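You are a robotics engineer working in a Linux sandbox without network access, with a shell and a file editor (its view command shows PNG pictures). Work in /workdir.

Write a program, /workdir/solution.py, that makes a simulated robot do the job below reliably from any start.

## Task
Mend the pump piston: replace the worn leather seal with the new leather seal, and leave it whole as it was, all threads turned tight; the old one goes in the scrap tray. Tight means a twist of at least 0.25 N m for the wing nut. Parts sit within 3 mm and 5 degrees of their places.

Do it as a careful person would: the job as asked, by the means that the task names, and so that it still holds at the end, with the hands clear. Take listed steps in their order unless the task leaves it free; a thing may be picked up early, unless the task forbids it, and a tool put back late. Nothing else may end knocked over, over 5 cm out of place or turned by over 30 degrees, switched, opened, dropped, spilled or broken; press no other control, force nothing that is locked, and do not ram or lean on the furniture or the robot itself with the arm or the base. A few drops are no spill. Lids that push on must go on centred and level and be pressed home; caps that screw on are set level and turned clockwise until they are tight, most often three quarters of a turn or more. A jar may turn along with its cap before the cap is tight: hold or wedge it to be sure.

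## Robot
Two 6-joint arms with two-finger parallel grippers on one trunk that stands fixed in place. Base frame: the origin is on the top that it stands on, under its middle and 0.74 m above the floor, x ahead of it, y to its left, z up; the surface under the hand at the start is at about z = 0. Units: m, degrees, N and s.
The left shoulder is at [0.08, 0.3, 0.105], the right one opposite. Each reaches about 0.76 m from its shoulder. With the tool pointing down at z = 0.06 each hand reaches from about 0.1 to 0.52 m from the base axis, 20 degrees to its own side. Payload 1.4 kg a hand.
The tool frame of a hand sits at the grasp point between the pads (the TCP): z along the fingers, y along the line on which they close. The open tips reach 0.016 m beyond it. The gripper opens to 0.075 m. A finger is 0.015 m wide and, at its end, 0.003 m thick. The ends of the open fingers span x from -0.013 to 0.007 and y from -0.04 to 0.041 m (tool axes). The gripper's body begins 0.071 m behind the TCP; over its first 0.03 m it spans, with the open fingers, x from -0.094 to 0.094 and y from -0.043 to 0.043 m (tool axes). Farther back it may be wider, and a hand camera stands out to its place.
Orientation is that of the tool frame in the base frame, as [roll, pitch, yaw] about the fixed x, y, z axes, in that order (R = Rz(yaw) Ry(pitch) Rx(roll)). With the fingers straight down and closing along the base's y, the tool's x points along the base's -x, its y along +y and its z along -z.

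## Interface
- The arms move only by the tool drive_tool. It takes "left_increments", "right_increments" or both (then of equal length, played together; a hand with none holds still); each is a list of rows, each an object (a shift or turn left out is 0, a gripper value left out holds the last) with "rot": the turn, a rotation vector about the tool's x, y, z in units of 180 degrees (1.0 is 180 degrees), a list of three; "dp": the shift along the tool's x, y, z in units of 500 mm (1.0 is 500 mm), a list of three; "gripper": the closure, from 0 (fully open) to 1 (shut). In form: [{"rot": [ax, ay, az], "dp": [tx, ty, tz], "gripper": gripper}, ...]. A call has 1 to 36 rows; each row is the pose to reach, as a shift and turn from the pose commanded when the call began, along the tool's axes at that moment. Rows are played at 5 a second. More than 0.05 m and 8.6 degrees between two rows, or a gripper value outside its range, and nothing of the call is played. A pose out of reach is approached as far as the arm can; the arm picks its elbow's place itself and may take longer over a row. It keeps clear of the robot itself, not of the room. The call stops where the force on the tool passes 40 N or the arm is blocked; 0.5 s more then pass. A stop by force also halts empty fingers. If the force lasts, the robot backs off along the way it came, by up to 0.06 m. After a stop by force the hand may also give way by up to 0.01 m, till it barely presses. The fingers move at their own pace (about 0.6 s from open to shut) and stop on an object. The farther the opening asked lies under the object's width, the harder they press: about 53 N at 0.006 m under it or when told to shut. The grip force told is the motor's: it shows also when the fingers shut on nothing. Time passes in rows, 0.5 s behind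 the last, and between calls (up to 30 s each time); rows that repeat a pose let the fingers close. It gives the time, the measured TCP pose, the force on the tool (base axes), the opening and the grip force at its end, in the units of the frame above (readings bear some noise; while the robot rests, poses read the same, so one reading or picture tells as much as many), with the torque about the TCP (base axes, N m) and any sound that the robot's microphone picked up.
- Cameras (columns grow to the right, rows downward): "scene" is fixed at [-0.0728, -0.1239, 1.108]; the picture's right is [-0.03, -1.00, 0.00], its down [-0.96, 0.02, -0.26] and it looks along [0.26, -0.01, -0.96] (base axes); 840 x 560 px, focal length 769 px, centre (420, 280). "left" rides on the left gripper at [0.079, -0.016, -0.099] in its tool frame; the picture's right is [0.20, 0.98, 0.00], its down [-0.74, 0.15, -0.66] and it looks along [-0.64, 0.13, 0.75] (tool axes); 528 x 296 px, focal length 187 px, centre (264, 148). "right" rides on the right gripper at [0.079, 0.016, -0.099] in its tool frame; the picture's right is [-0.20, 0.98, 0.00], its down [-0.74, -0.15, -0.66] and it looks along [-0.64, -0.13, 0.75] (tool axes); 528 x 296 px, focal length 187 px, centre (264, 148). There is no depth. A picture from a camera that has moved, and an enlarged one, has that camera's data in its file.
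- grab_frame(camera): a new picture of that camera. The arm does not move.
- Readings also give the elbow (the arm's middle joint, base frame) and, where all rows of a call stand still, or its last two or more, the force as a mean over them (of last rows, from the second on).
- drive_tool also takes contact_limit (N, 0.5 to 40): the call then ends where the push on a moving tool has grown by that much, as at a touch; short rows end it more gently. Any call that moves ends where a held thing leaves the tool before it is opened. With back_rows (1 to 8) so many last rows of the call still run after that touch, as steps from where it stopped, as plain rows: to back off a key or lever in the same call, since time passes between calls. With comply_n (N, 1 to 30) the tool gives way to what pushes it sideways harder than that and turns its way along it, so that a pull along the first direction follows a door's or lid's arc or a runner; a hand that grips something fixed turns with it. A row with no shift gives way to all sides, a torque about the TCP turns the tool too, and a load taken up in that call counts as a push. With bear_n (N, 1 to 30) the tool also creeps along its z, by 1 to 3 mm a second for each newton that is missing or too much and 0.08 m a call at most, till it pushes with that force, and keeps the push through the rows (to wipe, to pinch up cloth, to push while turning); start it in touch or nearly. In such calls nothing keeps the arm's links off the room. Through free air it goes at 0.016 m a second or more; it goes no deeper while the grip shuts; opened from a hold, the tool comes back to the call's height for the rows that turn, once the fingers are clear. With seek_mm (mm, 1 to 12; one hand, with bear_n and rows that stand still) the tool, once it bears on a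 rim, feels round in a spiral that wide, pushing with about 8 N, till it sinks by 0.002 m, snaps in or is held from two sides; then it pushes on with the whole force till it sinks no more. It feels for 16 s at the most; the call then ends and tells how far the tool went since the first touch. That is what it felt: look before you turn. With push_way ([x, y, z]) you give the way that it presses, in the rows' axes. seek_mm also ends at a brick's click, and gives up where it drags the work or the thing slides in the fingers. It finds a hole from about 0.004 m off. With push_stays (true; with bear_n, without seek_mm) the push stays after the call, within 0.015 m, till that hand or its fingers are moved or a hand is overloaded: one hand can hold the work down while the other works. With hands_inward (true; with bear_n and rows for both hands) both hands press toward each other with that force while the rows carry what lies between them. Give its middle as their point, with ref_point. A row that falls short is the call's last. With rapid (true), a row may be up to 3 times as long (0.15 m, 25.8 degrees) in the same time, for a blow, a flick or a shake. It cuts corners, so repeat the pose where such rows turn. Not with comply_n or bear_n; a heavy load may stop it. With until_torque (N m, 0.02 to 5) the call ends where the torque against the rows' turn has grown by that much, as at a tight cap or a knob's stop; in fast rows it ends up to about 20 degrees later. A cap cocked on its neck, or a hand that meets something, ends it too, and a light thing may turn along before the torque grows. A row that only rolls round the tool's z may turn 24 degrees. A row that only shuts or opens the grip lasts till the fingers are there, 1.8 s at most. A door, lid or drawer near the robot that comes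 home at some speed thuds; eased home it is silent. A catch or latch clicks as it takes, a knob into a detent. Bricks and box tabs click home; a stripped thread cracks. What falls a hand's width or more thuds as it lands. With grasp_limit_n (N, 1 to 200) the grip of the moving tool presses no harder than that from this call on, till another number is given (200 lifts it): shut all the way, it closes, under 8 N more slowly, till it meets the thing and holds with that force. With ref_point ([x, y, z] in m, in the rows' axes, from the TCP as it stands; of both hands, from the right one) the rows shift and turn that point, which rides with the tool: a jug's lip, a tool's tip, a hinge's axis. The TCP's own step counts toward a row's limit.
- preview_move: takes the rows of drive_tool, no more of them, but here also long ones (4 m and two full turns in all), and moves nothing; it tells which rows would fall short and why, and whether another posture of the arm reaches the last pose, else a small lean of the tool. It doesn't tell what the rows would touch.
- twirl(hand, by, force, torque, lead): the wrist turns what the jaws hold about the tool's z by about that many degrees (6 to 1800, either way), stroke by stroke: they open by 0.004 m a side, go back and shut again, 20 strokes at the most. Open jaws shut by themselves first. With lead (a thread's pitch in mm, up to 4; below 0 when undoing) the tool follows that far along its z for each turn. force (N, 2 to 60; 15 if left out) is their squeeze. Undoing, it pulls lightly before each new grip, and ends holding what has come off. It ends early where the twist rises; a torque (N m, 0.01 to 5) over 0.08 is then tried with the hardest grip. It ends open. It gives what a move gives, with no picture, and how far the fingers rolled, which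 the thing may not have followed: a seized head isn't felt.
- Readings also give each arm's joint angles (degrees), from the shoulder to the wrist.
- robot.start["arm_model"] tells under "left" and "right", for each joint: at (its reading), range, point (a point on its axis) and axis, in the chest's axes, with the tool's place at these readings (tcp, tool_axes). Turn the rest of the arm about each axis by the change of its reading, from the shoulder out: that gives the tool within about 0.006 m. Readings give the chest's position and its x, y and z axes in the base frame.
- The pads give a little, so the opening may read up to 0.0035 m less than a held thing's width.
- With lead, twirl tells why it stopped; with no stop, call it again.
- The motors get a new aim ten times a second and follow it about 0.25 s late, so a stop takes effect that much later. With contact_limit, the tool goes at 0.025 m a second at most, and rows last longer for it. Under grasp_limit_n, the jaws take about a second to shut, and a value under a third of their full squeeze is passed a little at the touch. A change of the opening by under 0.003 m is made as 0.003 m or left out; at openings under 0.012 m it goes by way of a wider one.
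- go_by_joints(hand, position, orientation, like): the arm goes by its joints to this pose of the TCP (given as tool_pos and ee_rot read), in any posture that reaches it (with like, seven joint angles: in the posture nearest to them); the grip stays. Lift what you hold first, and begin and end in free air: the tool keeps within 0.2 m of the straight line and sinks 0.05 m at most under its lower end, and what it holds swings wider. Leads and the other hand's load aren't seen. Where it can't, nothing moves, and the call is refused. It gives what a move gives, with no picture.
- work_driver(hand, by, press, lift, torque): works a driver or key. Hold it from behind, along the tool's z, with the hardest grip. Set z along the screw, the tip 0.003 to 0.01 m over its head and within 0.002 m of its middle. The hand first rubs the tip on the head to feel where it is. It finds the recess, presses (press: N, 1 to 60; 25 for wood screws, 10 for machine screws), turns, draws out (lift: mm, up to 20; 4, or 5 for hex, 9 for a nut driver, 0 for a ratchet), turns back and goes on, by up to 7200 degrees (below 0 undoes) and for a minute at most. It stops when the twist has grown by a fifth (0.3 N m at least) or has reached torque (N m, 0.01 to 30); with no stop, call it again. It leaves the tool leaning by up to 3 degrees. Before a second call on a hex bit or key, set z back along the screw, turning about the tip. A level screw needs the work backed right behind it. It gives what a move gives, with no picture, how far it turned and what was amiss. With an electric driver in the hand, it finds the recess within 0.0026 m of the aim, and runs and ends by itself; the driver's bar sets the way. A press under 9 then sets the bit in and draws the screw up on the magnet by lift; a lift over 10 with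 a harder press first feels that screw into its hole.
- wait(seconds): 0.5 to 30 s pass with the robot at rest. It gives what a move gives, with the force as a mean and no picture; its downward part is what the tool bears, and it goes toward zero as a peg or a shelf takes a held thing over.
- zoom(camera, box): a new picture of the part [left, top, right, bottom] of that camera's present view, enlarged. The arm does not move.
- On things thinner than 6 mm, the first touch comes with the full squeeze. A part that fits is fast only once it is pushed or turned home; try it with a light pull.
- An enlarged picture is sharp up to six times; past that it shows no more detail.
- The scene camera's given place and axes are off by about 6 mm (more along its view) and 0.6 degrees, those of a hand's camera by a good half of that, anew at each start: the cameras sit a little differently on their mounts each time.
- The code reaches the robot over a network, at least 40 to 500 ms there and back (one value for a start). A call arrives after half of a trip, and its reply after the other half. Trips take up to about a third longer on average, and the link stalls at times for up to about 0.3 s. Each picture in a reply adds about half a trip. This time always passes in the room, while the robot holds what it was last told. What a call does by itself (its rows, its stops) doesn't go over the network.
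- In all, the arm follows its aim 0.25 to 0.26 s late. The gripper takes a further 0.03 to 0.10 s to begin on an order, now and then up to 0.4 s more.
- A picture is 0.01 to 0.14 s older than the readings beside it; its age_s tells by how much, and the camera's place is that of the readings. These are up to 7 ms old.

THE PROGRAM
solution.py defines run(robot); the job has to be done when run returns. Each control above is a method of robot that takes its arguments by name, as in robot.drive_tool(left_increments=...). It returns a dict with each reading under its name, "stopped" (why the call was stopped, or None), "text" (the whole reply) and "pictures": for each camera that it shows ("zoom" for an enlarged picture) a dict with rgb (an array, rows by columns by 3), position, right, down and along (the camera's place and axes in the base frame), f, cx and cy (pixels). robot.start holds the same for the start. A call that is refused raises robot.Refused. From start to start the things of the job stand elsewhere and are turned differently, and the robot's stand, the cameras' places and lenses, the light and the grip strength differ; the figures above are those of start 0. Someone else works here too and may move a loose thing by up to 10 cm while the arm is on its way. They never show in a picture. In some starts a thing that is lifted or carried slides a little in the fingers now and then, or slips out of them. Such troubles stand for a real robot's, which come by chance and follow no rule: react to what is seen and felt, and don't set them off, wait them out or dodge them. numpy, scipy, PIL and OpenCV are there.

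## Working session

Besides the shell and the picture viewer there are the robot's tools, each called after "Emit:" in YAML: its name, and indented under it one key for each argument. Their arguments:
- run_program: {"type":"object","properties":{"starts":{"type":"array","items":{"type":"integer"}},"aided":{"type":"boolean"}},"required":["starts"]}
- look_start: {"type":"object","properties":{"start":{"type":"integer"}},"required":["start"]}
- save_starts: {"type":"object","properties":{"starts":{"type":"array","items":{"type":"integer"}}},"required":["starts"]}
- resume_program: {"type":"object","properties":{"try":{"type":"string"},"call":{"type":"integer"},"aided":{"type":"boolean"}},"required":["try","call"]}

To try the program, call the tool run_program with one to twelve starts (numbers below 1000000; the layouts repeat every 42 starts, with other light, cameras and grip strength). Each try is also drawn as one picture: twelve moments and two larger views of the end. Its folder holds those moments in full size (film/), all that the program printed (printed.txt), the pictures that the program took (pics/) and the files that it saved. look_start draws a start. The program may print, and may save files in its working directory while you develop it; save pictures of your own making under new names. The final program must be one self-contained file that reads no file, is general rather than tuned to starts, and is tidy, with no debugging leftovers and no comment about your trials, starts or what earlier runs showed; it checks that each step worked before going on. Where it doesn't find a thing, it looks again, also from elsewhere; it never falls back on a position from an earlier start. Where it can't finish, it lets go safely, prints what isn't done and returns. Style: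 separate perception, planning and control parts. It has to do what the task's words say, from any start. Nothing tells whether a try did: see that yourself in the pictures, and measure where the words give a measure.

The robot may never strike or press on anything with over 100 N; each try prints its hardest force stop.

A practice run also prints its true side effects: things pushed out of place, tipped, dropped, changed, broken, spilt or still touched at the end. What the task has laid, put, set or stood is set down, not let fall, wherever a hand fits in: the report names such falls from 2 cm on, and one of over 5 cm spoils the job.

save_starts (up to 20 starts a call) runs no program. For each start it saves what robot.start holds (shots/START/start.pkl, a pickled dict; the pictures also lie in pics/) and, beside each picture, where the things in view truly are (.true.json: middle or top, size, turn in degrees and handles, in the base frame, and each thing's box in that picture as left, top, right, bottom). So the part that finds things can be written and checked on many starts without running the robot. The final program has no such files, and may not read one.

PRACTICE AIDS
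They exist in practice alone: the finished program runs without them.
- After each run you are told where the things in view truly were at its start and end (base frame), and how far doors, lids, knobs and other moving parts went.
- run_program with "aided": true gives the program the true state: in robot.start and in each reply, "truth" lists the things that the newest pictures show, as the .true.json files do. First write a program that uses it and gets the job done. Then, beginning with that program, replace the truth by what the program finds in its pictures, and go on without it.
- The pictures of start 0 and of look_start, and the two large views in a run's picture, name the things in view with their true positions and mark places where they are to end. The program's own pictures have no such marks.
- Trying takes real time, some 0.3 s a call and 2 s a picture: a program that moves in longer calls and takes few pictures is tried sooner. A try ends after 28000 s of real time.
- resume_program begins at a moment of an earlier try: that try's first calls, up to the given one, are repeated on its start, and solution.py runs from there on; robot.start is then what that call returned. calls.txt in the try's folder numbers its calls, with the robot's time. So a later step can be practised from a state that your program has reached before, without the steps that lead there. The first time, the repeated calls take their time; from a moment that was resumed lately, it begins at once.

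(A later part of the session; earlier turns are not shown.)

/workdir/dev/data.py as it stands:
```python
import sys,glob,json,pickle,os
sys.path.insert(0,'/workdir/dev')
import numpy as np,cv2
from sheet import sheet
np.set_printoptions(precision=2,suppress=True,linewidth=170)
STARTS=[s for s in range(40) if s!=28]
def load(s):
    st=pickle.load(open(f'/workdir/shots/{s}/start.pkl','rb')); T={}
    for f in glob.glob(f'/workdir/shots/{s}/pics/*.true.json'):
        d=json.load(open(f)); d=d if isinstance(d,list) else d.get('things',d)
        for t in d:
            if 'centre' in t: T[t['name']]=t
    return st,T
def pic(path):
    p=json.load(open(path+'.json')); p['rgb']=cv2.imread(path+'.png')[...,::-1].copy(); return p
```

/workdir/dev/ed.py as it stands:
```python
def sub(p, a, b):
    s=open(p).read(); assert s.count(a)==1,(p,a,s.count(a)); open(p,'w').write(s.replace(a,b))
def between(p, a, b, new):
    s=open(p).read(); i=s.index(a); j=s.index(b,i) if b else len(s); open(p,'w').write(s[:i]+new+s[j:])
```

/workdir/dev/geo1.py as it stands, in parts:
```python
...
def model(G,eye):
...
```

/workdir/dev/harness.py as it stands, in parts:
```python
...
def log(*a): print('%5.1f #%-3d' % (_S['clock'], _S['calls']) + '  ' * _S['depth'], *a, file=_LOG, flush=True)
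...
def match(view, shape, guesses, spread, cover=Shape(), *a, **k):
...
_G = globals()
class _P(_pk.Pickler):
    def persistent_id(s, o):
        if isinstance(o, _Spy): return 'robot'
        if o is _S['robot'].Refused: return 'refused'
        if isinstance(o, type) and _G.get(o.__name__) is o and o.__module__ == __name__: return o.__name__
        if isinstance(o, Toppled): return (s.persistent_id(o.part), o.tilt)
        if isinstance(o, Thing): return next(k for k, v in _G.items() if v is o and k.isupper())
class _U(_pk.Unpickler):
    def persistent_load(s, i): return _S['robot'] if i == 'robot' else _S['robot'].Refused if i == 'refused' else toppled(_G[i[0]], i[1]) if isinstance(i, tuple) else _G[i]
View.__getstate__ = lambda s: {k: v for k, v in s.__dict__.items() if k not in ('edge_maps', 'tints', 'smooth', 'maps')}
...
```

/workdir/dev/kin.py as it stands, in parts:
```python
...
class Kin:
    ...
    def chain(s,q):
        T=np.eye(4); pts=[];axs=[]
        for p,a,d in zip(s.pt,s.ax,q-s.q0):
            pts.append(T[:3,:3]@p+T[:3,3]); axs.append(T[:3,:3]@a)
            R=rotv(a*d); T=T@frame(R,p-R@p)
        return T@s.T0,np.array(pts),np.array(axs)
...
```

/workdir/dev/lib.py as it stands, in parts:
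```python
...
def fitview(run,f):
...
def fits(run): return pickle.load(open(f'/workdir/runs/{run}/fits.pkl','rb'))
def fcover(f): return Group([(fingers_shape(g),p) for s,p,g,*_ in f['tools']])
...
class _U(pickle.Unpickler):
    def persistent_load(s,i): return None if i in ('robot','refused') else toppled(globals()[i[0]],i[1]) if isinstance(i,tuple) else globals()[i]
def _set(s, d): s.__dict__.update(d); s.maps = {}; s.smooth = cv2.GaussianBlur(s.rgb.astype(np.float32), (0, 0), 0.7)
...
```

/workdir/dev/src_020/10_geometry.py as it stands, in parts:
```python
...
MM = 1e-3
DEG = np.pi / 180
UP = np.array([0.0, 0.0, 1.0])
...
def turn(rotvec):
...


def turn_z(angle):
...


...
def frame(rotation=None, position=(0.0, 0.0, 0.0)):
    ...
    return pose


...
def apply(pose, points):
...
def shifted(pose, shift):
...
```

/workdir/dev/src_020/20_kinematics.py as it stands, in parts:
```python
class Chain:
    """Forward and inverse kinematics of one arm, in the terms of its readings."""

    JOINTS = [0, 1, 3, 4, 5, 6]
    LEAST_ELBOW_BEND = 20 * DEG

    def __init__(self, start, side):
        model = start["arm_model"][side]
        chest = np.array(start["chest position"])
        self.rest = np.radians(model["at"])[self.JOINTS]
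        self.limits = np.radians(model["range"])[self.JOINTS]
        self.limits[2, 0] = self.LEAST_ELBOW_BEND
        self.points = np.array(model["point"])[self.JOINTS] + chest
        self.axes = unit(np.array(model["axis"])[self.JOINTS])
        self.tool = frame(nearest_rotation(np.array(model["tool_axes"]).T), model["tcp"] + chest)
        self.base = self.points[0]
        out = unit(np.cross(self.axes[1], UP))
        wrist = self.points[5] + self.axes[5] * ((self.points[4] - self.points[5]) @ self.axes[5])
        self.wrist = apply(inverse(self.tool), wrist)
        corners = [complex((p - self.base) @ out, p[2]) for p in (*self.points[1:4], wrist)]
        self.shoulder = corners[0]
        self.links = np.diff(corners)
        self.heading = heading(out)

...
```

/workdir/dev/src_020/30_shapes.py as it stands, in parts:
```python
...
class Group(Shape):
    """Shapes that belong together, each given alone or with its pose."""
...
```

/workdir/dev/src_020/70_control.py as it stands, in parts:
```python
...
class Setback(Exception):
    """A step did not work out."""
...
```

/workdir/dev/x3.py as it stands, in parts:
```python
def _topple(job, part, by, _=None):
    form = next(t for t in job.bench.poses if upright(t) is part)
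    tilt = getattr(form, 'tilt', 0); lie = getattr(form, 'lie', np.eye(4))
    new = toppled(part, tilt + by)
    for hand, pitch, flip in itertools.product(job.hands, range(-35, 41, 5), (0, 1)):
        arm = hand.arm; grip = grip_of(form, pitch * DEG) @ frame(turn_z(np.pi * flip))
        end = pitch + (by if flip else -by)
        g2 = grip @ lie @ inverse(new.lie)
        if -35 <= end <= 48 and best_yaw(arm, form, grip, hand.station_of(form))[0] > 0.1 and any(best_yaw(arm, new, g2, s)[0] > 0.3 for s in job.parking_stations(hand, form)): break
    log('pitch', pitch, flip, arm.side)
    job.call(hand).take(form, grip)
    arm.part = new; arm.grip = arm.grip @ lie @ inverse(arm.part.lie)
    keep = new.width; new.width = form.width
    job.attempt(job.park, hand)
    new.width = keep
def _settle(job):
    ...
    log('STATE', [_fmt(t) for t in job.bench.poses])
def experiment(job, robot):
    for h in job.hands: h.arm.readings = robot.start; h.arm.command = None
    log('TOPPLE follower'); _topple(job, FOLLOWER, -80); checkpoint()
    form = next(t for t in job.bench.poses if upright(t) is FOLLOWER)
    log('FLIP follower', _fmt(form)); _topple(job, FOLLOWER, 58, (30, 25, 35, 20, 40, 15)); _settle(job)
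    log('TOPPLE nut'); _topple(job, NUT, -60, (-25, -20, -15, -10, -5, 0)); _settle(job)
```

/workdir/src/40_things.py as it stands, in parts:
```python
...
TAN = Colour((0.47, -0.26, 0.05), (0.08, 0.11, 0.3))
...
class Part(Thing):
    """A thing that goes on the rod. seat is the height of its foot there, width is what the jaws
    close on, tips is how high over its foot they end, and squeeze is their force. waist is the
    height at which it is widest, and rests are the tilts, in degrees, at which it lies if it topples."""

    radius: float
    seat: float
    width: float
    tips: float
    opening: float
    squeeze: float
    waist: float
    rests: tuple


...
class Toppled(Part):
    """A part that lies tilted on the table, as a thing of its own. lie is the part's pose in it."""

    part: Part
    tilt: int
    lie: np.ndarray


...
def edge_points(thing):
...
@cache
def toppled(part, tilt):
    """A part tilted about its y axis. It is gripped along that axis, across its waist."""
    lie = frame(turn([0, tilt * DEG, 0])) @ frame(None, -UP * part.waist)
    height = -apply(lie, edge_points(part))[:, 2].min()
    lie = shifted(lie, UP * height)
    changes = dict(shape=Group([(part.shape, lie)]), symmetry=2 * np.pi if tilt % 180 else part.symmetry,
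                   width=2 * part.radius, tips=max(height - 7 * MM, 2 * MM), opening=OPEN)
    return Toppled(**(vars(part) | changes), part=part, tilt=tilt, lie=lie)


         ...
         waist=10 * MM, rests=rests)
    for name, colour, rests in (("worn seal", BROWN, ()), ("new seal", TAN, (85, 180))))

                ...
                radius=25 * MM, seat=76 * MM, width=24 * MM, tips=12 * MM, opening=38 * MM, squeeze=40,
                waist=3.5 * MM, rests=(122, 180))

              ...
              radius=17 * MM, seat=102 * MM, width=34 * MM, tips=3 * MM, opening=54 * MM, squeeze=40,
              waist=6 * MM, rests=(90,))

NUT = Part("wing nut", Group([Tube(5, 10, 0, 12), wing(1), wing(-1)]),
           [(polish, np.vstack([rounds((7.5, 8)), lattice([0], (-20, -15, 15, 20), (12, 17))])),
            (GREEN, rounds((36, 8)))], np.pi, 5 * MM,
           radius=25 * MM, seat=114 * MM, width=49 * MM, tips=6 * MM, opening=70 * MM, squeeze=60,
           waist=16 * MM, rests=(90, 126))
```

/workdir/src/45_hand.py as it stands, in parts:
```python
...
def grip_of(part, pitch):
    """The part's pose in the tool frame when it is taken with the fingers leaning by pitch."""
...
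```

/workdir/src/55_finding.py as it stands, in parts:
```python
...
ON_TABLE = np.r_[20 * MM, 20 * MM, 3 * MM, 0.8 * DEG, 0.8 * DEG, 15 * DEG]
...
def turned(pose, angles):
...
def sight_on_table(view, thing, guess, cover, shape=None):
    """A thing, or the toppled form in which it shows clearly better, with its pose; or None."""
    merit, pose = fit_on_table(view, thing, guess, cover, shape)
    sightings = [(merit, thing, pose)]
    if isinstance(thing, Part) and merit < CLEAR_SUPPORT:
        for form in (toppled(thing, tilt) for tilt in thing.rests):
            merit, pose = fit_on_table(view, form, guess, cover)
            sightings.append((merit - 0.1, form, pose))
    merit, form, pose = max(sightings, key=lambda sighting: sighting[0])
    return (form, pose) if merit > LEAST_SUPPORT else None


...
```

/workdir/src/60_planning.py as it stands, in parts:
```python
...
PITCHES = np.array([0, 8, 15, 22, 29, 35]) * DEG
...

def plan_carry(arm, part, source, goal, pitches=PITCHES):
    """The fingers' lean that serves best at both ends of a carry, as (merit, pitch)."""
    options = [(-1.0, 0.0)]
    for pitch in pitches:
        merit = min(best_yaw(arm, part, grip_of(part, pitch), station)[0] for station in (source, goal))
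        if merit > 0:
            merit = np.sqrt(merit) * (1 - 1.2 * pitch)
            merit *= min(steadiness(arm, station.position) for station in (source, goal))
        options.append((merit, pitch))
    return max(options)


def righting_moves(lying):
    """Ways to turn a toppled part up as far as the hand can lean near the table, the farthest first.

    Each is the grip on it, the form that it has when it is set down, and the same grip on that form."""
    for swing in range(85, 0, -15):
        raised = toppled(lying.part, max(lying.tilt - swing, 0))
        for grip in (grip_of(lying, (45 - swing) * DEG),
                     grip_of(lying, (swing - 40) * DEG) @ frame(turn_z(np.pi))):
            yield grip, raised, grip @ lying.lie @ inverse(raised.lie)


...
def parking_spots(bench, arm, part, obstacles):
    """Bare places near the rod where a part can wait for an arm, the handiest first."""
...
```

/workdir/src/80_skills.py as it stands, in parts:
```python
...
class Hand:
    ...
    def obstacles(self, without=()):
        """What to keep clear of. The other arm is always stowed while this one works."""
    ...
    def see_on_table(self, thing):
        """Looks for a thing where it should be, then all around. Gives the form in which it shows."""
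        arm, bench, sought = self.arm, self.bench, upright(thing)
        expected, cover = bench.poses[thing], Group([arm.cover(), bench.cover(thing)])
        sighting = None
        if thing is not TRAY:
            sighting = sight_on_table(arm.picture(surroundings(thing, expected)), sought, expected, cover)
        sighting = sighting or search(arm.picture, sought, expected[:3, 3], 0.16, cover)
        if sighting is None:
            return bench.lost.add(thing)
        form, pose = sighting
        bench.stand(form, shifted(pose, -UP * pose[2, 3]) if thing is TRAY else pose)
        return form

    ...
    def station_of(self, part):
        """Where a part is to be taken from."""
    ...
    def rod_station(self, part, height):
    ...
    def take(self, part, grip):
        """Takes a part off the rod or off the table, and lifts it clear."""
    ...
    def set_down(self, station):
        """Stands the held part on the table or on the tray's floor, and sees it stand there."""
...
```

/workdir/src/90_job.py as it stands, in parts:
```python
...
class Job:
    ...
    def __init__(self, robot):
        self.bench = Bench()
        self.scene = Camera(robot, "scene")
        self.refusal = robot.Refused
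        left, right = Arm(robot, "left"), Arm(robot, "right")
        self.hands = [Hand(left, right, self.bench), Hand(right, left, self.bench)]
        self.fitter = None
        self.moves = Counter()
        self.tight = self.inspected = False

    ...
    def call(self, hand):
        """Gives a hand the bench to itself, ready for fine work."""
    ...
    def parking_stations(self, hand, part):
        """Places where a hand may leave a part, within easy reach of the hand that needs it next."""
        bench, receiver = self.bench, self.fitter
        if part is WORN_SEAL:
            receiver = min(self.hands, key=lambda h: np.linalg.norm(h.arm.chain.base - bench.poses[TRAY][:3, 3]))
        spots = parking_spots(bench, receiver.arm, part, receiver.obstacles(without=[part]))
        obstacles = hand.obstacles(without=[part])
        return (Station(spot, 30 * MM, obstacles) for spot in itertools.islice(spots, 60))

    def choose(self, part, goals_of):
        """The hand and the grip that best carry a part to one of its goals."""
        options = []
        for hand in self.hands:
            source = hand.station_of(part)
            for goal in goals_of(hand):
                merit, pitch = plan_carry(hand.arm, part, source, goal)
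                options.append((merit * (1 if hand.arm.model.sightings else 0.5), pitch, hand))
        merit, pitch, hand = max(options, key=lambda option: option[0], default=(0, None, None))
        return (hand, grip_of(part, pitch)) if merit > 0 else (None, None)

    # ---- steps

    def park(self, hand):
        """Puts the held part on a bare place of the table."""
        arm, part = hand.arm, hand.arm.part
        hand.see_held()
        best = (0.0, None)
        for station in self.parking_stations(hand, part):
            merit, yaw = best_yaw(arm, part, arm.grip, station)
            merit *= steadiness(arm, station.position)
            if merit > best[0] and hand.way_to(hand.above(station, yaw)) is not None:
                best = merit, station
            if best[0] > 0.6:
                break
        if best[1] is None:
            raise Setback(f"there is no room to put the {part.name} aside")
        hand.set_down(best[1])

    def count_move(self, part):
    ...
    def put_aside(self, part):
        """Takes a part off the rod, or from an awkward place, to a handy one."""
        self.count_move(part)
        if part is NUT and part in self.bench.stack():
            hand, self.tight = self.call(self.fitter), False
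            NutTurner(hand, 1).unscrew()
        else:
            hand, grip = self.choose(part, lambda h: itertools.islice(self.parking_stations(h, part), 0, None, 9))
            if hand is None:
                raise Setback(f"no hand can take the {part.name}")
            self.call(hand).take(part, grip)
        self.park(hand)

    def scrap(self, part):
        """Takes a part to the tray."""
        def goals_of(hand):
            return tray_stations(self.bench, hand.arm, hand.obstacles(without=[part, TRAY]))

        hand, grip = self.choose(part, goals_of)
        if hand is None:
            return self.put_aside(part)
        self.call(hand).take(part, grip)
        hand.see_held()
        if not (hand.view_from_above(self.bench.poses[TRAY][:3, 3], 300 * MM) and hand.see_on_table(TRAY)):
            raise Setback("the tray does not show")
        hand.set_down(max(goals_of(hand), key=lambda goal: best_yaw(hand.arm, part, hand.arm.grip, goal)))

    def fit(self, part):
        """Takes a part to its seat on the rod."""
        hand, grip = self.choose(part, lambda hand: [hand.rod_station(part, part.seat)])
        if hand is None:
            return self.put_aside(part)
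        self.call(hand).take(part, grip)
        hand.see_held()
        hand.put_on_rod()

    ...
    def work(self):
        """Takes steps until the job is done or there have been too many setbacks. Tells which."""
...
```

```bash
cd /workdir && cat > dev/t.py <<'EOF'
import sys; sys.path.insert(0,'dev')
from ed import *
sub('src/20_kinematics.py', "    LEAST_ELBOW_BEND = 20 * DEG\n", "    ELBOW_RANGE = 20 * DEG, 146 * DEG  # short of the stretched arm, and of the wrist meeting the shoulder\n")
sub('src/20_kinematics.py', "self.limits[2, 0] = self.LEAST_ELBOW_BEND", "self.limits[2] = self.ELBOW_RANGE")
sub('src/60_planning.py', "def plan_carry(arm, part, source, goal, pitches=PITCHES):", "def plan_carry(arm, part, source, goal, pitches):")
J = 'src/90_job.py'
sub(J, "        self.moves = Counter()\n", "        self.moves, self.failed_grips, self.failed_spots = Counter(), Counter(), []\n")
between(J, "    def choose(self, part, goals_of):", "    # ---- steps", '''    def pick_up(self, part, goals_of):
        """Takes a part with the hand and the grip that best carry it to one of its goals.

        Gives that hand, or None if neither can. A grip that has failed twice is not tried again."""
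        options = []
        for hand in self.hands:
            source = hand.station_of(part)
            pitches = [pitch for pitch in PITCHES if self.failed_grips[part, hand, pitch] < 2]
            for goal in goals_of(hand):
                merit, pitch = plan_carry(hand.arm, part, source, goal, pitches)
                options.append((merit * (1 if hand.arm.model.sightings else 0.5), pitch, hand))
        merit, pitch, hand = max(options, key=lambda option: option[0], default=(0, None, None))
        if merit <= 0:
            return None
        self.call(hand)
        self.failed_grips[part, hand, pitch] += 1
        hand.take(part, grip_of(part, pitch))
        self.failed_grips.clear()
        return hand

''')
sub(J, '''        spots = parking_spots(bench, receiver.arm, part, receiver.obstacles(without=[part]))
''', '''        spots = (spot for spot in parking_spots(bench, receiver.arm, part, receiver.obstacles(without=[part]))
                 if all(np.linalg.norm(spot - failed) > 45 * MM for failed in self.failed_spots))
''')
sub(J, '''        hand.set_down(best[1])
''', '''        self.failed_spots.append(best[1].position)
        hand.set_down(best[1])
        self.failed_spots.clear()
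''')
sub(J, '''            hand, grip = self.choose(part, lambda h: itertools.islice(self.parking_stations(h, part), 0, None, 9))
            if hand is None:
                raise Setback(f"no hand can take the {part.name}")
            self.call(hand).take(part, grip)
''', '''            hand = self.pick_up(part, lambda h: itertools.islice(self.parking_stations(h, part), 0, None, 9))
            if hand is None:
                raise Setback(f"no hand can take the {part.name}")
''')
sub(J, '''        hand, grip = self.choose(part, goals_of)
        if hand is None:
            return self.put_aside(part)
        self.call(hand).take(part, grip)
''', '''        hand = self.pick_up(part, goals_of)
        if hand is None:
            return self.put_aside(part)
''')
sub(J, '''        hand, grip = self.choose(part, lambda hand: [hand.rod_station(part, part.seat)])
        if hand is None:
            return self.put_aside(part)
        self.call(hand).take(part, grip)
''', '''        hand = self.pick_up(part, lambda hand: [hand.rod_station(part, part.seat)])
        if hand is None:
            return self.put_aside(part)
''')
sub('src/80_skills.py', '''            return bench.lost.add(thing)
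''', '''            bench.lost.add(thing)
            return None
''')
open('dev/x3.py','a').write('''
def experiment(job, robot):
    for h in job.hands: h.arm.readings = robot.start; h.arm.command = None; h.arm.chain.limits[2, 1] = 146 * DEG
    job.failed_grips, job.failed_spots = Counter(), []
    _settle(job)
    log('TOPPLE nut'); _topple(job, NUT, -60); _settle(job)
    log('WORK', job.work())
''')
EOF
python dev/t.py; ./build.sh dev/harness.py dev/x3.py; ls runs/025_start32/state*;  echo 025_start32/state358.pkl > dev/resume.txt
```

```text
2337 solution.py
runs/025_start32/state329.pkl
runs/025_start32/state344.pkl
runs/025_start32/state358.pkl
runs/025_start32/state373.pkl
runs/025_start32/state376.pkl
runs/025_start32/state379.pkl
runs/025_start32/state382.pkl
runs/025_start32/state404.pkl
runs/025_start32/state410.pkl
runs/025_start32/state414.pkl
runs/025_start32/state418.pkl
runs/025_start32/state422.pkl
runs/025_start32/state426.pkl
```

Emit:
resume_program:
  try: "025_start32"
  call: 358

```text
start 32: the program ran to its end; ended at 952 s after 211 calls; force stops 0; side effects: none; picture: runs/028_start32/film.png
truly, at the start (base frame, m): piston body middle [0.31, 0.07, 0.059], turned -90.0 degrees; new leather seal middle [0.331, 0.231, 0.009], turned 112.0 degrees; follower middle [0.31, 0.07, 0.089], turned -90.0 degrees; spacer middle [0.31, 0.07, 0.108], turned -90.0 degrees; wing nut middle [0.31, 0.07, 0.126], turned -90.0 degrees; worn leather seal middle [0.31, 0.07, 0.081], turned -90.0 degrees; scrap tray top [0.34, -0.2, 0.004], turned -90.0 degrees; scrap tray middle [0.34, -0.2, 0.015], turned -90.0 degrees; leaflet middle [0.561, 0.192, 0.133], turned -71.0 degrees; pump barrel middle [0.64, -0.43, 0.108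], turned -90.0 degrees; bench oiler middle [0.67, 0.61, 0.086], turned -60.0 degrees
truly, at the end (base frame, m): piston body middle [0.31, 0.07, 0.059], turned -90.0 degrees; new leather seal middle [0.331, 0.353, 0.009], turned 164.0 degrees; follower middle [0.185, 0.101, 0.013], turned -43.0 degrees; spacer middle [0.192, -0.053, 0.006], turned 161.0 degrees; wing nut middle [0.191, -0.185, 0.01], turned 149.0 degrees; worn leather seal middle [0.31, 0.07, 0.081], turned -90.0 degrees; scrap tray top [0.34, -0.2, 0.004], turned -90.0 degrees; scrap tray middle [0.34, -0.2, 0.015], turned -90.0 degrees
Setback: the wing nut does not show where it was set down
Setback: the wing nut is not as it was
Setback: the wing nut is not as it was
Setback: the wing nut is not as it was
Setback: the wing nut is not as it was
Setback: moving the wing nut about does not help
Setback: moving the wing nut about does not help
Setback: moving the wing nut about does not help
Setback: moving the wing nut about does not help
Setback: moving the wing nut about does not help
```

```bash
cd /workdir && grep "SETBACK\|!!\|STATE\|TOPPLE\|WORK\|stand_up\|set_down\| -> [fwsn]\|twists\|take " runs/028_start32/log.txt | cut -c1-170 | head -70
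```

```text
616.9 #358 stand_up follower@122
616.9 #358   take follower@122 [-2.6  0.  31.4]
623.3 #363     -> follower@122
625.9 #365     -> follower@122
634.1 #371     set_down St[164.  91.   0.]
644.3 #379       -> follower
644.3 #379 STATE ['piston', 'worn seal', 'scrap tray', 'leaflet', 'spacer', 'wing nut', 'new seal', 'follower']
644.3 #379 TOPPLE nut
644.3 #379 take wing nut [ 7.5  0.  22.3]
652.1 #381   -> wing nut
664.2 #390   set_down St[384. 211.   0.]
678.2 #396     -> wing nut@126
678.2 #396 stand_up wing nut@126
678.2 #396   take wing nut@126 [-2.7  0.  19. ]
680.6 #398     -> wing nut@126
689.5 #404     set_down St[384. 211.   0.]
701.3 #410       -> wing nut@126
701.3 #410 stand_up wing nut@126
701.3 #410   take wing nut@126 [ 1.6  0.  18.2]
705.2 #412     -> wing nut@126
716.9 #420     set_down St[ 184. -189.    0.]
730.2 #432     SETBACK in set_down the wing nut does not show where it was set down
761.6 #451 stand_up wing nut@90
761.6 #451   take wing nut@90 [ 4.2  0.  19.8]
776.1 #461   SETBACK in take the wing nut is not as it was
807.2 #480 stand_up wing nut@90
807.2 #480   take wing nut@90 [ 4.2  0.  19.8]
821.4 #490   SETBACK in take the wing nut is not as it was
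828.6 #491 STATE ['piston', 'worn seal', 'scrap tray', 'leaflet', 'spacer', 'new seal', 'follower', 'wing nut@90']
853.5 #509 stand_up wing nut@90
853.5 #509   take wing nut@90 [ 4.2  0.  19.8]
867.7 #519   SETBACK in take the wing nut is not as it was
900.3 #539 stand_up wing nut@90
900.3 #539   take wing nut@90 [ 4.2  0.  19.8]
916.2 #549   SETBACK in take the wing nut is not as it was
947.3 #569 stand_up wing nut@90
947.3 #569 SETBACK in stand_up moving the wing nut about does not help
947.3 #569 stand_up wing nut@90
947.3 #569 SETBACK in stand_up moving the wing nut about does not help
947.3 #569 stand_up wing nut@90
947.3 #569 SETBACK in stand_up moving the wing nut about does not help
947.3 #569 stand_up wing nut@90
947.3 #569 SETBACK in stand_up moving the wing nut about does not help
947.3 #569 stand_up wing nut@90
947.3 #569 SETBACK in stand_up moving the wing nut about does not help
947.3 #569 WORK False
```

```bash
cd /workdir && sed -n '/#420     set_down/,/#480 stand_up/p' runs/028_start32/log.txt | grep "match\|see_on\|search\|find" | cut -c1-130 | head -60; python - <<'EOF'
import cv2, numpy as np, glob
R='/workdir/runs/028_start32/'
fs = sorted(glob.glob(R+'raw*.png')); fs=[f for f in fs if 420<=int(f[-7:-4])<=462]
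print([f[-7:-4] for f in fs])
ims=[cv2.putText(cv2.resize(cv2.imread(f),(528,296)),f[-7:-4],(5,20),0,0.7,(0,255,255),2) for f in fs[:12]]
while len(ims)%3: ims.append(ims[0]*0)
cv2.imwrite('/workdir/view/a.png',np.vstack([np.hstack(ims[i:i+3]) for i in range(0,len(ims),3)]))
EOF
```

```text
724.5 #422         match nut@86 pic 422 sup 0.85 seen 1.00 at [ 180.7 -190.1   40.7] d [-0.1 -0.3 -0.1 -0.1 -0.1  0.1]
730.2 #425       see_on_table wing nut@86
730.2 #426         match nut pic 426 sup 0.23 seen 1.00 at [ 187.2 -177.6    2.1] d [ 4.1 12.1  0.1 -0.1  0.1 -3.5]
730.2 #426         match nut@90 pic 426 sup 0.31 seen 1.00 at [ 185.8 -179.5   -1.8] d [ 2.7 10.2 -3.8  0.1  0.2 -1.8]
730.2 #426         match nut@126 pic 426 sup 0.32 seen 1.00 at [ 181.1 -190.5   -4.8] d [-2.  -0.8 -6.7 -0.1  0.1 -3.7]
730.2 #428         match nut pic 428 sup 0.35 seen 1.00 at [  99.1 -282.2    1.3] d [-34.  -42.5   1.3   0.2   0.3  -1.2]
730.2 #428         match nut@90 pic 428 sup 0.28 seen 1.00 at [  93.9 -284.3    3.3] d [-39.2 -44.6   3.3  -0.6  -0.   -2.6]
730.2 #428         match nut@126 pic 428 sup 0.24 seen 0.93 at [  87.9 -290.2    1.5] d [-45.2 -50.5   1.5  -0.    0.    2.6]
730.2 #429         match nut pic 429 sup 0.25 seen 1.00 at [ 184.6 -185.5   -4.5] d [-8.5  4.2 -4.5  0.1  0.1 -3.5]
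730.2 #429         match nut@90 pic 429 sup 0.42 seen 1.00 at [ 185.7 -180.1   -2.1] d [-7.4  9.6 -2.1  0.1  0.1 -3.6]
730.2 #429         match nut@126 pic 429 sup 0.40 seen 1.00 at [ 186.  -180.7    3.1] d [-7.1  9.   3.1  0.  -0.2  2.3]
730.2 #430         match nut pic 430 sup 0.27 seen 1.00 at [ 171.4 -211.6   -4.7] d [-11.7  18.1  -4.7   0.1  -0.1  -0.5]
730.2 #430         match nut@90 pic 430 sup 0.25 seen 1.00 at [ 182.9 -185.7    0.5] d [-0.2 44.   0.5  0.3  0.1  3.8]
730.2 #430         match nut@126 pic 430 sup 0.34 seen 1.00 at [ 172.8 -201.1   -4.6] d [-10.3  28.6  -4.6  -0.4  -0.2  -3.9]
730.2 #431         match nut pic 431 sup 0.18 seen 1.00 at [ 179.4 -219.5   -0.2] d [11.3 40.2 -0.2 -0.1 -0.2  3.5]
730.2 #431         match nut@90 pic 431 sup 0.15 seen 1.00 at [ 175.3 -226.2   -3.9] d [ 7.2 33.5 -3.9 -0.   0.5 -2.8]
730.2 #431         match nut@126 pic 431 sup 0.24 seen 1.00 at [ 182.8 -224.    -0.3] d [14.6 35.7 -0.3 -0.  -0.2  1. ]
730.2 #432         match nut pic 432 sup 0.12 seen 0.74 at [ 188.8 -336.2    1. ] d [-24.3 -36.5   1.   -0.   -0.   -4.9]
730.2 #432         match nut@90 pic 432 sup 0.26 seen 0.39 at [ 176.8 -406.     0.2] d [ -36.3 -106.3    0.2    0.1   -0.1   -3.1]
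730.2 #432         match nut@126 pic 432 sup 0.21 seen 0.48 at [ 190.  -355.3    0.1] d [-23.2 -55.6   0.1  -0.1   0.1  -1.5]
737.4 #433 find wing nut@86
740.0 #434   see_on_table wing nut@86
740.0 #435     match nut pic 435 sup 0.25 seen 1.00 at [ 179.1 -184.    -2.9] d [-4.   5.7 -2.9  0.3  0.3 -0.9]
740.0 #435     match nut@90 pic 435 sup 0.42 seen 1.00 at [ 178.1 -189.9   -1.9] d [-5.  -0.2 -1.9 -0.   0.   0.8]
740.0 #435     match nut@126 pic 435 sup 0.26 seen 1.00 at [ 189.  -179.8   -3. ] d [ 5.8  9.9 -3.  -0.1  0.2  1.9]
740.0 #437     match nut pic 437 sup 0.08 seen 1.00 at [ 175.2 -298.7   -0.6] d [-7.9  6.  -0.6  0.1 -0.1  1.5]
740.0 #437     match nut@90 pic 437 sup 0.11 seen 1.00 at [ 196.2 -279.9   -1.1] d [13.1 24.8 -1.1  0.1  0.1  3.5]
740.0 #437     match nut@126 pic 437 sup 0.16 seen 1.00 at [ 182.  -323.3   -0.3] d [ -1.2 -18.6  -0.3  -0.1  -0.    2.3]
740.0 #438     match nut pic 438 sup 0.10 seen 1.00 at [ 207.2 -284.4   -0.3] d [ 4.1  5.3 -0.3  0.   0.1  3.7]
740.0 #438     match nut@90 pic 438 sup 0.09 seen 1.00 at [ 195.4 -279.     0.6] d [-7.7 10.7  0.6  0.1  0.  -3. ]
740.0 #438     match nut@126 pic 438 sup 0.13 seen 1.00 at [ 220.6 -301.8   -0.2] d [ 17.4 -12.1  -0.2   0.   -0.   -4.2]
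740.0 #439     match nut pic 439 sup 0.36 seen 1.00 at [ 179.9 -184.2   -4. ] d [-3.3  5.5 -4.   0.   0.2 -4.4]
740.0 #439     match nut@90 pic 439 sup 0.42 seen 1.00 at [ 176.9 -188.3   -1.8] d [-6.2  1.4 -1.8  0.3  0.3  0.8]
740.0 #439     match nut@126 pic 439 sup 0.25 seen 1.00 at [ 181.8 -189.5    0.3] d [-1.3  0.2  0.3 -0.  -0.  -4.6]
740.0 #440     match nut pic 440 sup 0.06 seen 1.00 at [ 205.2 -290.5   -0.3] d [-2.9 24.2 -0.3  0.   0.  -1.4]
740.0 #440     match nut@90 pic 440 sup 0.05 seen 1.00 at [ 195.6 -279.8   -0.1] d [-12.5  34.9  -0.1   0.   -0.    1.6]
740.0 #440     match nut@126 pic 440 sup 0.15 seen 1.00 at [ 188.  -297.8   -0.9] d [-20.1  16.9  -0.9   0.   -0.    1.4]
740.0 #441     match nut pic 441 sup 0.36 seen 0.24 at [ 133.9 -314.4    0.1] d [ -4.2 -39.7   0.1  -0.    0.1   7.6]
740.0 #441     match nut@90 pic 441 sup 0.24 seen 0.47 at [ 122.9 -293.3    0.2] d [-15.2 -18.6   0.2  -0.   -0.   -3.9]
740.0 #441     match nut@126 pic 441 sup 0.23 seen 0.50 at [ 145.2 -306.2    0.4] d [  7.1 -31.5   0.4  -0.2   0.1  -0.6]
740.0 #441   search_bench wing nut@86
740.0 #443     match nut pic 443 sup 0.04 seen 0.14 at [ 88.8 113.4  -0. ] d [ 8.8  8.4 -0.   0.  -0.  -0. ]
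740.0 #443     match nut@90 pic 443 sup 0.01 seen 0.33 at [ 96.4 107.9  -0. ] d [16.4  2.9 -0.  -0.   0.   1.3]
740.0 #443     match nut@126 pic 443 sup 0.00 seen 0.31 at [ 93.  106.5   0. ] d [13.   1.5  0.  -0.  -0.   2.4]
740.0 #444     match nut pic 444 sup 0.01 seen 0.26 at [ 80.2 136.    0. ] d [ 5.2  1.   0.  -0.   0.   4.7]
740.0 #444     match nut@90 pic 444 sup 0.01 seen 1.00 at [ 58.7 125.9  -0. ] d [-16.3  -9.1  -0.    0.    0.3  -0.6]
740.0 #444     match nut@126 pic 444 sup 0.01 seen 0.86 at [ 73.2 113.4  -0. ] d [ -1.8 -21.6  -0.   -0.   -0.   -0.4]
740.0 #445     match nut pic 445 sup 0.08 seen 1.00 at [ 261.1 -290.9   -0. ] d [-3.9  4.1 -0.   0.1  0.  -0.9]
740.0 #445     match nut@90 pic 445 sup 0.07 seen 1.00 at [ 269.  -280.     0.1] d [ 4.  15.   0.1  0.  -0.  -0.9]
740.0 #445     match nut@126 pic 445 sup 0.12 seen 1.00 at [ 264.  -277.5   -0. ] d [-1.  17.5 -0.  -0.   0.   0. ]
740.0 #446     match nut pic 446 sup 0.15 seen 0.41 at [ 64.9 191.9  -0. ] d [-0.1 26.9 -0.   0.   0.1  0.8]
740.0 #446     match nut@90 pic 446 sup 0.09 seen 0.80 at [ 59.  190.1   0.1] d [-6.  25.1  0.1 -0.   0.2  0.3]
740.0 #446     match nut@126 pic 446 sup 0.12 seen 0.62 at [ 62.8 190.4   0. ] d [-2.2 25.4  0.   0.  -0.  -1.2]
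740.0 #447     match nut pic 447 sup 0.09 seen 0.52 at [97.1 54.6 -0. ] d [  7.1 -10.4  -0.    0.    0.   -2. ]
740.0 #447     match nut@90 pic 447 sup 0.05 seen 0.83 at [92.4 60.9  0. ] d [ 2.4 -4.1  0.   0.  -0.1 -2.2]
740.0 #447     match nut@126 pic 447 sup 0.05 seen 0.67 at [100.6  47.6  -0. ] d [ 10.6 -17.4  -0.    0.   -0.    2.3]
761.6 #450     match nut pic 450 sup 0.29 seen 0.85 at [176.2  82.6   0.2] d [ -3.8 -22.4   0.2   0.1  -0.2   0.8]
761.6 #450     match nut@90 pic 450 sup 0.42 seen 1.00 at [183.2  93.5   0.1] d [  3.2 -11.5   0.1   0.1   0.1   1.3]
761.6 #450     match nut@126 pic 450 sup 0.35 seen 0.87 at [185.1  93.2   0. ] d [  5.1 -11.8   0.    0.1   0.   -1.1]
761.6 #451     match nut pic 451 sup 0.27 seen 1.00 at [ 186.  -179.5   -0.3] d [ 1.  15.5 -0.3 -0.3 -0.1  1.6]
['420', '422', '426', '428', '429', '430', '431', '432', '435', '437', '438', '439', '440', '441', '443', '444', '445', '446', '447', '450', '451', '455', '457', '458', '459', '460', '461']
```

View /workdir/view/a.png

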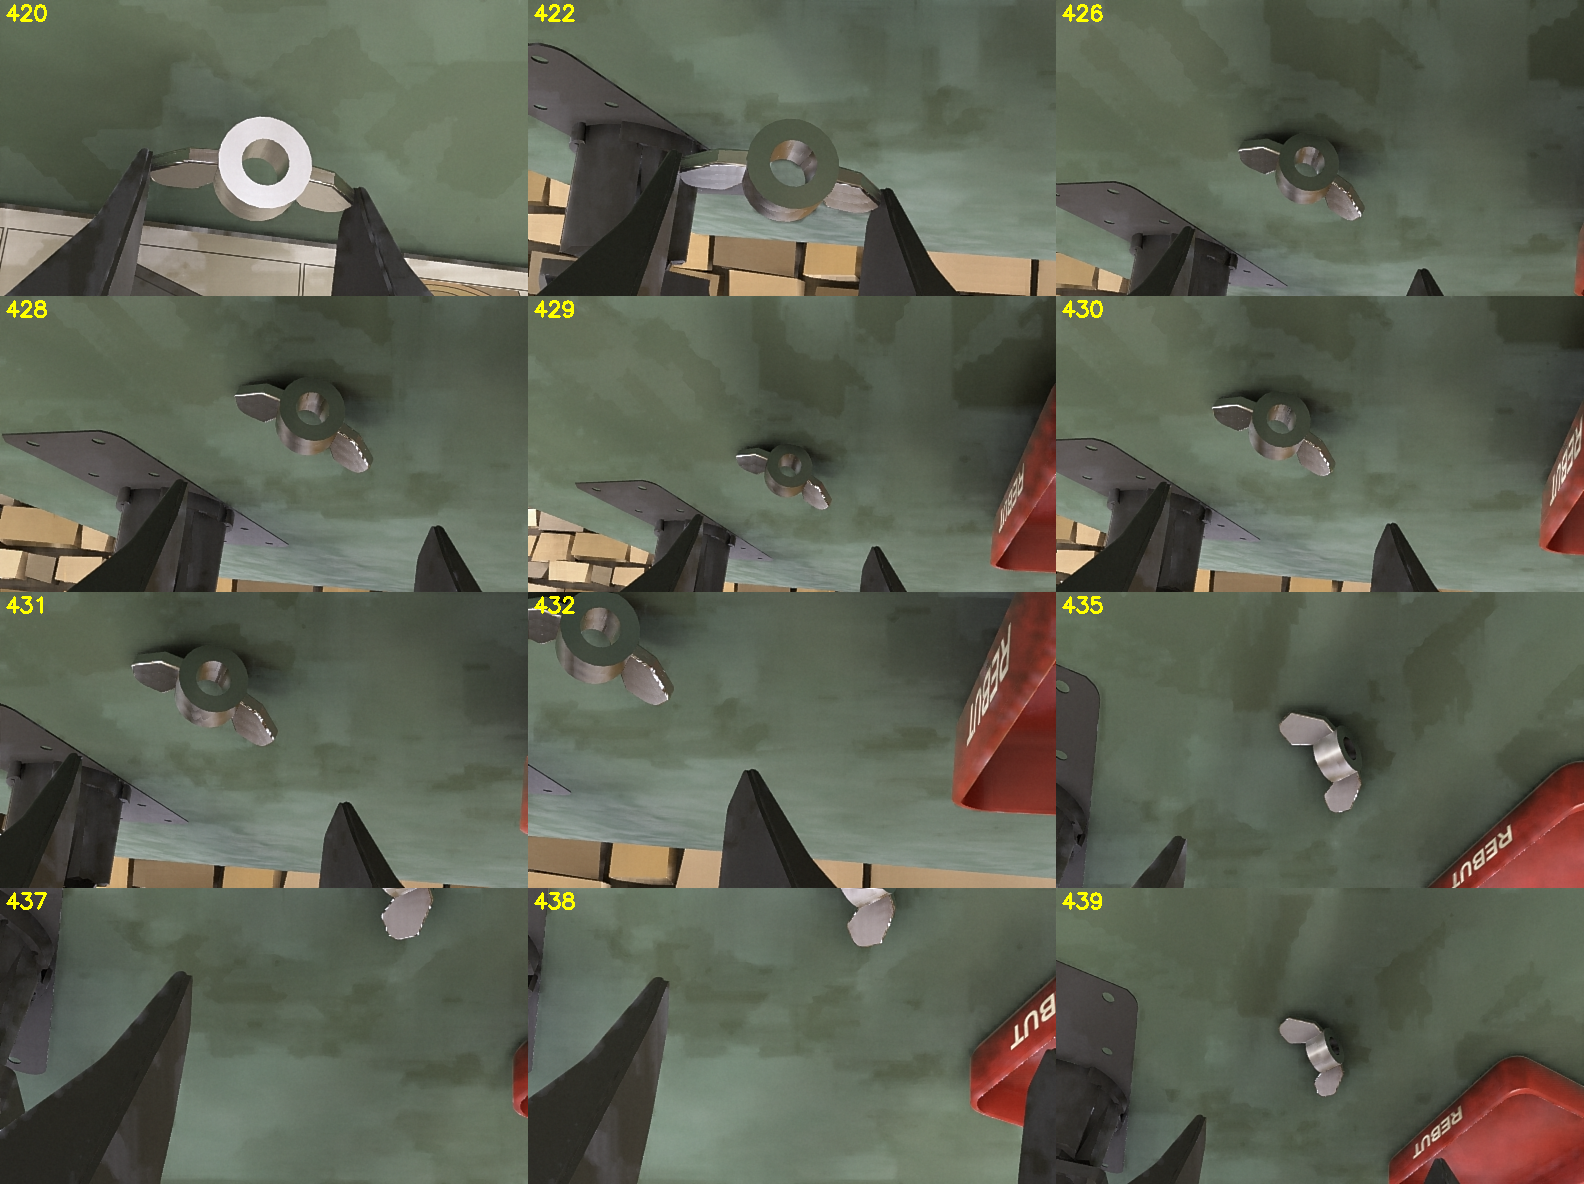

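```bash
cd /workdir && cat > dev/t.py <<'EOF'
import sys; sys.path.insert(0,'dev')
from lib import *
F = fits('028_start32')
for tag in (426, 429, 435, 439, 455):
    f = [f for f in F if f['tag'] == tag and f['name'] == 'nut@90'][0]
    v = fitview('028_start32', f); res = []
    for tilt in (80, 90, 100):
      for roll in (-24, 24):
        lie = frame(turn([0, tilt*DEG, 0]) @ turn_z(roll*DEG)) @ frame(None, -UP*NUT.waist); lie = shifted(lie, UP * -apply(lie, edge_points(NUT))[:,2].min())
        m = match(v, Group([(NUT.shape, lie)]), turned(frame(None, f['guess'][:3,3]), range(0,360,10)), np.r_[ON_TABLE[:3], 4*DEG, 4*DEG, 15*DEG], fcover(f), 20*MM)
        R = (m.pose @ lie)[:3,:3]
        res.append((round(m.support,2), tilt, roll, round(np.degrees(np.arccos(R[2,2]))), round(np.degrees(np.arcsin(R[2,1])))))
    print(tag, sorted(res)[::-1][:3])
EOF
python dev/t.py
```

```text
426 [(0.8, 90, 24, 89, 18), (0.79, 80, 24, 89, 18), (0.46, 100, 24, 99, 23)]
429 [(0.76, 90, 24, 89, 18), (0.74, 80, 24, 89, 18), (0.41, 100, 24, 98, 24)]
435 [(0.79, 100, 24, 89, 19), (0.78, 90, 24, 89, 19), (0.78, 80, 24, 88, 20)]
439 [(0.73, 100, 24, 89, 18), (0.73, 80, 24, 88, 19), (0.72, 90, 24, 88, 19)]
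455 [(0.79, 90, 24, 89, 19), (0.78, 100, 24, 89, 19), (0.64, 80, 24, 88, 19)]
```

```bash
cd /workdir && cat > dev/t.py <<'EOF'
import sys; sys.path.insert(0,'dev')
from ed import *
T = 'src/40_things.py'
sub(T, "height at which it is widest, and rests are the tilts, in degrees, at which it lies if it topples.", "height at which it is widest, and rests are the tilts and rolls at which it lies if it topples.")
sub(T, "    tilt: int\n", "    tilt: int\n    roll: int\n")
sub(T, '''def toppled(part, tilt):
    """A part tilted about its y axis. It is gripped along that axis, across its waist."""
    lie = frame(turn([0, tilt * DEG, 0])) @ frame(None, -UP * part.waist)''', '''def toppled(part, tilt, roll):
    """A part rolled about its own axis and tilted about y, in degrees. The jaws close along y."""
    lie = frame(turn([0, tilt * DEG, 0]) @ turn_z(roll * DEG)) @ frame(None, -UP * part.waist)''')
sub(T, "part=part, tilt=tilt, lie=lie)", "part=part, tilt=tilt, roll=roll, lie=lie)")
sub(T, '("new seal", TAN, (85, 180))', '("new seal", TAN, ((85, 0), (180, 0)))')
sub(T, "rests=(122, 180)", "rests=((122, 0), (180, 0))")
sub(T, "rests=(90,)", "rests=((90, 0),)")
sub(T, "rests=(90, 126)", "rests=((89, 19), (89, -19), (126, 0))")
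sub('src/55_finding.py', "(toppled(thing, tilt) for tilt in thing.rests)", "(toppled(thing, *rest) for rest in thing.rests)")
sub('src/60_planning.py', "toppled(lying.part, max(lying.tilt - swing, 0))", "toppled(lying.part, max(lying.tilt - swing, 0), lying.roll)")
sub('dev/harness.py', "return (s.persistent_id(o.part), o.tilt)", "return (s.persistent_id(o.part), o.tilt, o.roll)")
sub('dev/harness.py', "toppled(_G[i[0]], i[1])", "toppled(_G[i[0]], *(i[1:] + (0,))[:2])")
sub('dev/lib.py', "toppled(globals()[i[0]],i[1])", "toppled(globals()[i[0]], *(i[1:] + (0,))[:2])")
sub('dev/x3.py', "toppled(part, tilt + by)", "toppled(part, tilt + by, 0)")
open('dev/x3.py','a').write('''
def experiment(job, robot):
    for h in job.hands: h.arm.readings = robot.start; h.arm.command = None
    job.moves.clear()
    log('WORK', job.work())
''')
EOF
python dev/t.py; ./build.sh dev/harness.py dev/x3.py; ls runs/028_start32/state4*;  echo 028_start32/state433.pkl > dev/resume.txt
```

```text
2343 solution.py
runs/028_start32/state410.pkl
runs/028_start32/state433.pkl
runs/028_start32/state451.pkl
runs/028_start32/state462.pkl
runs/028_start32/state480.pkl
runs/028_start32/state491.pkl
```

Emit:
resume_program:
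  try: "028_start32"
  call: 433

```text
start 32: the program ran to its end; ended at 924 s after 102 calls; force stops 0; side effects: none; picture: runs/029_start32/film.png
truly, at the start (base frame, m): piston body middle [0.31, 0.07, 0.059], turned -90.0 degrees; new leather seal middle [0.331, 0.231, 0.009], turned 112.0 degrees; follower middle [0.31, 0.07, 0.089], turned -90.0 degrees; spacer middle [0.31, 0.07, 0.108], turned -90.0 degrees; wing nut middle [0.31, 0.07, 0.126], turned -90.0 degrees; worn leather seal middle [0.31, 0.07, 0.081], turned -90.0 degrees; scrap tray top [0.34, -0.2, 0.004], turned -90.0 degrees; scrap tray middle [0.34, -0.2, 0.015], turned -90.0 degrees; leaflet middle [0.561, 0.192, 0.133], turned -71.0 degrees; pump barrel middle [0.64, -0.43, 0.108], turned -90.0 degrees; bench oiler middle [0.67, 0.61, 0.086], turned -60.0 degrees
truly, at the end (base frame, m): piston body middle [0.31, 0.07, 0.059], turned -90.0 degrees; new leather seal middle [0.331, 0.353, 0.009], turned 164.0 degrees; follower middle [0.185, 0.101, 0.013], turned -43.0 degrees; spacer middle [0.192, -0.053, 0.006], turned 161.0 degrees; wing nut middle [0.424, -0.074, 0.01], turned -17.0 degrees; worn leather seal middle [0.31, 0.07, 0.081], turned -90.0 degrees; scrap tray top [0.34, -0.2, 0.004], turned -90.0 degrees; scrap tray middle [0.34, -0.2, 0.015], turned -90.0 degrees; leaflet middle [0.567, 0.189, 0.133], turned -72.0 degrees; pump barrel middle [0.64, -0.43, 0.108], turned -90.0 degrees
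Setback: the fingers missed the wing nut
Setback: the fingers missed the wing nut
Setback: the fingers missed the wing nut
Setback: the fingers missed the wing nut
Setback: moving the wing nut about does not help
Setback: moving the wing nut about does not help
Setback: moving the wing nut about does not help
```

```bash
cd /workdir && grep "SETBACK\|!!\|STATE\|TOPPLE\|WORK\|stand_up\|set_down\| -> [fwsn]\|twists\|take " runs/029_start32/log.txt | cut -c1-170 | head -70
```

```text
740.8 #436   -> wing nut@89
740.8 #436 stand_up wing nut@89
740.8 #436   take wing nut@89 [ 4.3  0.  20.1]
746.0 #438     -> wing nut@89
758.0 #445     SETBACK in close_on the fingers missed the wing nut
762.7 #452   -> wing nut@126
762.7 #452 stand_up wing nut@126
775.9 #453   take wing nut@126 [-2.7  0.  19. ]
783.0 #456     -> wing nut@126
793.2 #463     set_down St[424. -49.   0.]
806.5 #469       -> wing nut@126
806.5 #469 stand_up wing nut@126
806.5 #469   take wing nut@126 [ 1.6  0.  18.2]
811.7 #471     -> wing nut@126
822.9 #479     set_down St[444. -49.   0.]
833.7 #485       -> wing nut@89
833.7 #485 stand_up wing nut@89
833.7 #485   take wing nut@89 [ 1.7  0.  19.4]
839.4 #487     -> wing nut@89
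859.7 #502     SETBACK in close_on the fingers missed the wing nut
864.3 #505   -> wing nut@89
864.3 #505 stand_up wing nut@89
864.3 #505   take wing nut@89 [ 1.7  0.  19.4]
870.1 #507     -> wing nut@89
882.1 #514     SETBACK in close_on the fingers missed the wing nut
887.4 #517   -> wing nut@89
887.4 #517 stand_up wing nut@89
887.4 #517   take wing nut@89 [-5.9  0.  19.2]
897.2 #519     -> wing nut@89
910.5 #527     SETBACK in close_on the fingers missed the wing nut
920.0 #532   -> wing nut@89
920.0 #532 stand_up wing nut@89
920.0 #532 SETBACK in stand_up moving the wing nut about does not help
922.1 #533 stand_up wing nut@89
922.1 #533 SETBACK in stand_up moving the wing nut about does not help
922.9 #534 stand_up wing nut@89
922.9 #534 SETBACK in stand_up moving the wing nut about does not help
923.7 #535 WORK False
```

```bash
cd /workdir && grep -B7 -A3 "SETBACK in close_on" runs/029_start32/log.txt | cut -c1-170 | head -50
```

```text
746.0 #438     close_on wing nut@89 [ 180.6 -188.1    2.8] -2.109 [ 4.3  0.  20.1]
749.4 #439       glide l n5 err [1.5 1.8 3. ] q [-0.1 -0.7  0.6 -0.   0.3  0.2] at [ 184. -184.   32.] F[-0.  2. -0.] Tz 0.00 gap 75.0/0
751.5 #441       trim True err [ 0.6 -0.   0.9]
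752.9 #442       glide l n2 err [ 0.1 -0.1  0.9] q [-0.  -0.2  0.3 -0.2  0.   0.1] at [ 183. -186.   24.] F[ 1. -1.  1.] Tz 0.02 gap 75.0/0
754.5 #443       shut F[ 0. -2.  2.] Tz 0.02 gap 17.9/57
756.0 #444       set_gap F[ 0.  1. -0.] Tz 0.04 gap 74.8/0
758.0 #445       glide l n5 err [-0.1  0.2 -4.5] q [ 0.1  0.7 -0.3  0.3  0.2  0. ] at [ 192. -169.   70.] F[ 3. -9.  3.] Tz -0.06 gap 74.8/0
758.0 #445     SETBACK in close_on the fingers missed the wing nut
758.0 #445 retreat
758.8 #446 find wing nut@89
758.8 #446   stow
--
850.6 #496       trim False err [-0.4 -1.1 -2.1]
852.0 #497       glide r n2 err [0.4 0.5 3.6] q [ 0.  -0.5  0.2 -0.1  0.   0. ] at [443. -53.  21.] F[-2. -1.  0.] Tz 0.01 gap 75.0/0
853.4 #498       glide r n2 err [0.5 0.4 3.5] q [ 0.  -0.5  0.  -0.   0.   0. ] at [443. -53.  21.] F[-1. -1.  0.] Tz 0.00 gap 75.0/0
854.8 #499       glide r n2 err [0.5 0.4 3.4] q [ 0.  -0.5  0.  -0.   0.   0. ] at [443. -52.  21.] F[-2. -1. -0.] Tz 0.02 gap 75.0/0
856.4 #500       shut F[1. 0. 2.] Tz 0.03 gap 12.9/57
857.9 #501       set_gap F[0. 1. 0.] Tz 0.01 gap 74.5/0
859.7 #502       glide r n4 err [2.1 1.3 7.5] q [-0.  -0.8 -0.4 -0.2 -0.1  0.1] at [440. -52.  80.] F[-12.  -8.  -5.] Tz -0.02 gap 74.5/0
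859.7 #502     SETBACK in close_on the fingers missed the wing nut
859.7 #502 retreat
860.5 #503 find wing nut@89
860.5 #503   stow
--
873.4 #508       trim True err [-0.7  0.6  1.6]
874.9 #509       glide r n2 err [0.5 0.8 4.4] q [ 0.1 -0.6 -0.1  0.1  0.1  0. ] at [442. -66.  21.] F[-2.  0.  1.] Tz 0.01 gap 74.5/0
876.3 #510       glide r n2 err [0.7 0.4 4.3] q [ 0.  -0.6  0.1 -0.1  0.   0. ] at [441. -66.  21.] F[-1. -0.  0.] Tz -0.01 gap 74.5/0
877.7 #511       glide r n2 err [0.7 0.4 4.2] q [ 0.  -0.6  0.  -0.   0.   0. ] at [441. -66.  21.] F[-1. -1.  1.] Tz -0.03 gap 74.5/0
879.3 #512       shut F[4. 2. 3.] Tz 0.00 gap 12.9/57
880.3 #513       set_gap F[1. 0. 0.] Tz -0.01 gap 75.0/0
882.1 #514       glide r n4 err [ 1.3 -0.4  1.3] q [-0.1 -0.  -0.3  0.  -0.   0.2] at [439. -66.  73.] F[6. 4. 3.] Tz -0.03 gap 75.0/0
882.1 #514     SETBACK in close_on the fingers missed the wing nut
882.1 #514 retreat
882.9 #515 find wing nut@89
882.9 #515   stow
--
901.5 #521       trim True err [ 1.  -0.4 -0.8]
902.9 #522       glide r n2 err [1.1 0.1 4.1] q [-0.  -0.5 -0.2  0.1 -0.  -0.1] at [434. -82.  19.] F[-3. -0.  1.] Tz -0.01 gap 75.0/0
904.3 #523       glide r n2 err [ 1.1 -0.3  4. ] q [-0.1 -0.6  0.1 -0.1 -0.   0. ] at [434. -83.  19.] F[-5. -0.  0.] Tz 0.01 gap 75.0/0
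905.7 #524       glide r n2 err [0.8 0.4 4. ] q [ 0.  -0.6  0.  -0.  -0.   0. ] at [434. -82.  19.] F[-2. -0.  2.] Tz 0.04 gap 75.0/0
907.3 #525       shut F[-3. -0. -0.] Tz -0.05 gap 12.9/57
908.9 #526       set_gap F[-1. -1.  1.] Tz -0.01 gap 74.8/0
910.5 #527       glide r n3 err [1.7 0.4 5.6] q [ 0.  -0.8 -0.1 -0.2  0.1  0.2] at [ 444. -101.   48.] F[-4.  1.  1.] Tz -0.02 gap 74.8/0
910.5 #527     SETBACK in close_on the fingers missed the wing nut
910.5 #527 retreat
912.3 #529   set_gap F[-0.  0. -1.] Tz 0.02 gap 74.8/0
913.5 #530   glide r n1 err [1.5 1.3 4. ] q [ 0.1 -0.3 -0.5  0.1 -0.2 -0. ] at [ 448. -102.   56.] F[1. 0. 0.] Tz -0.03 gap 74.8/0
```

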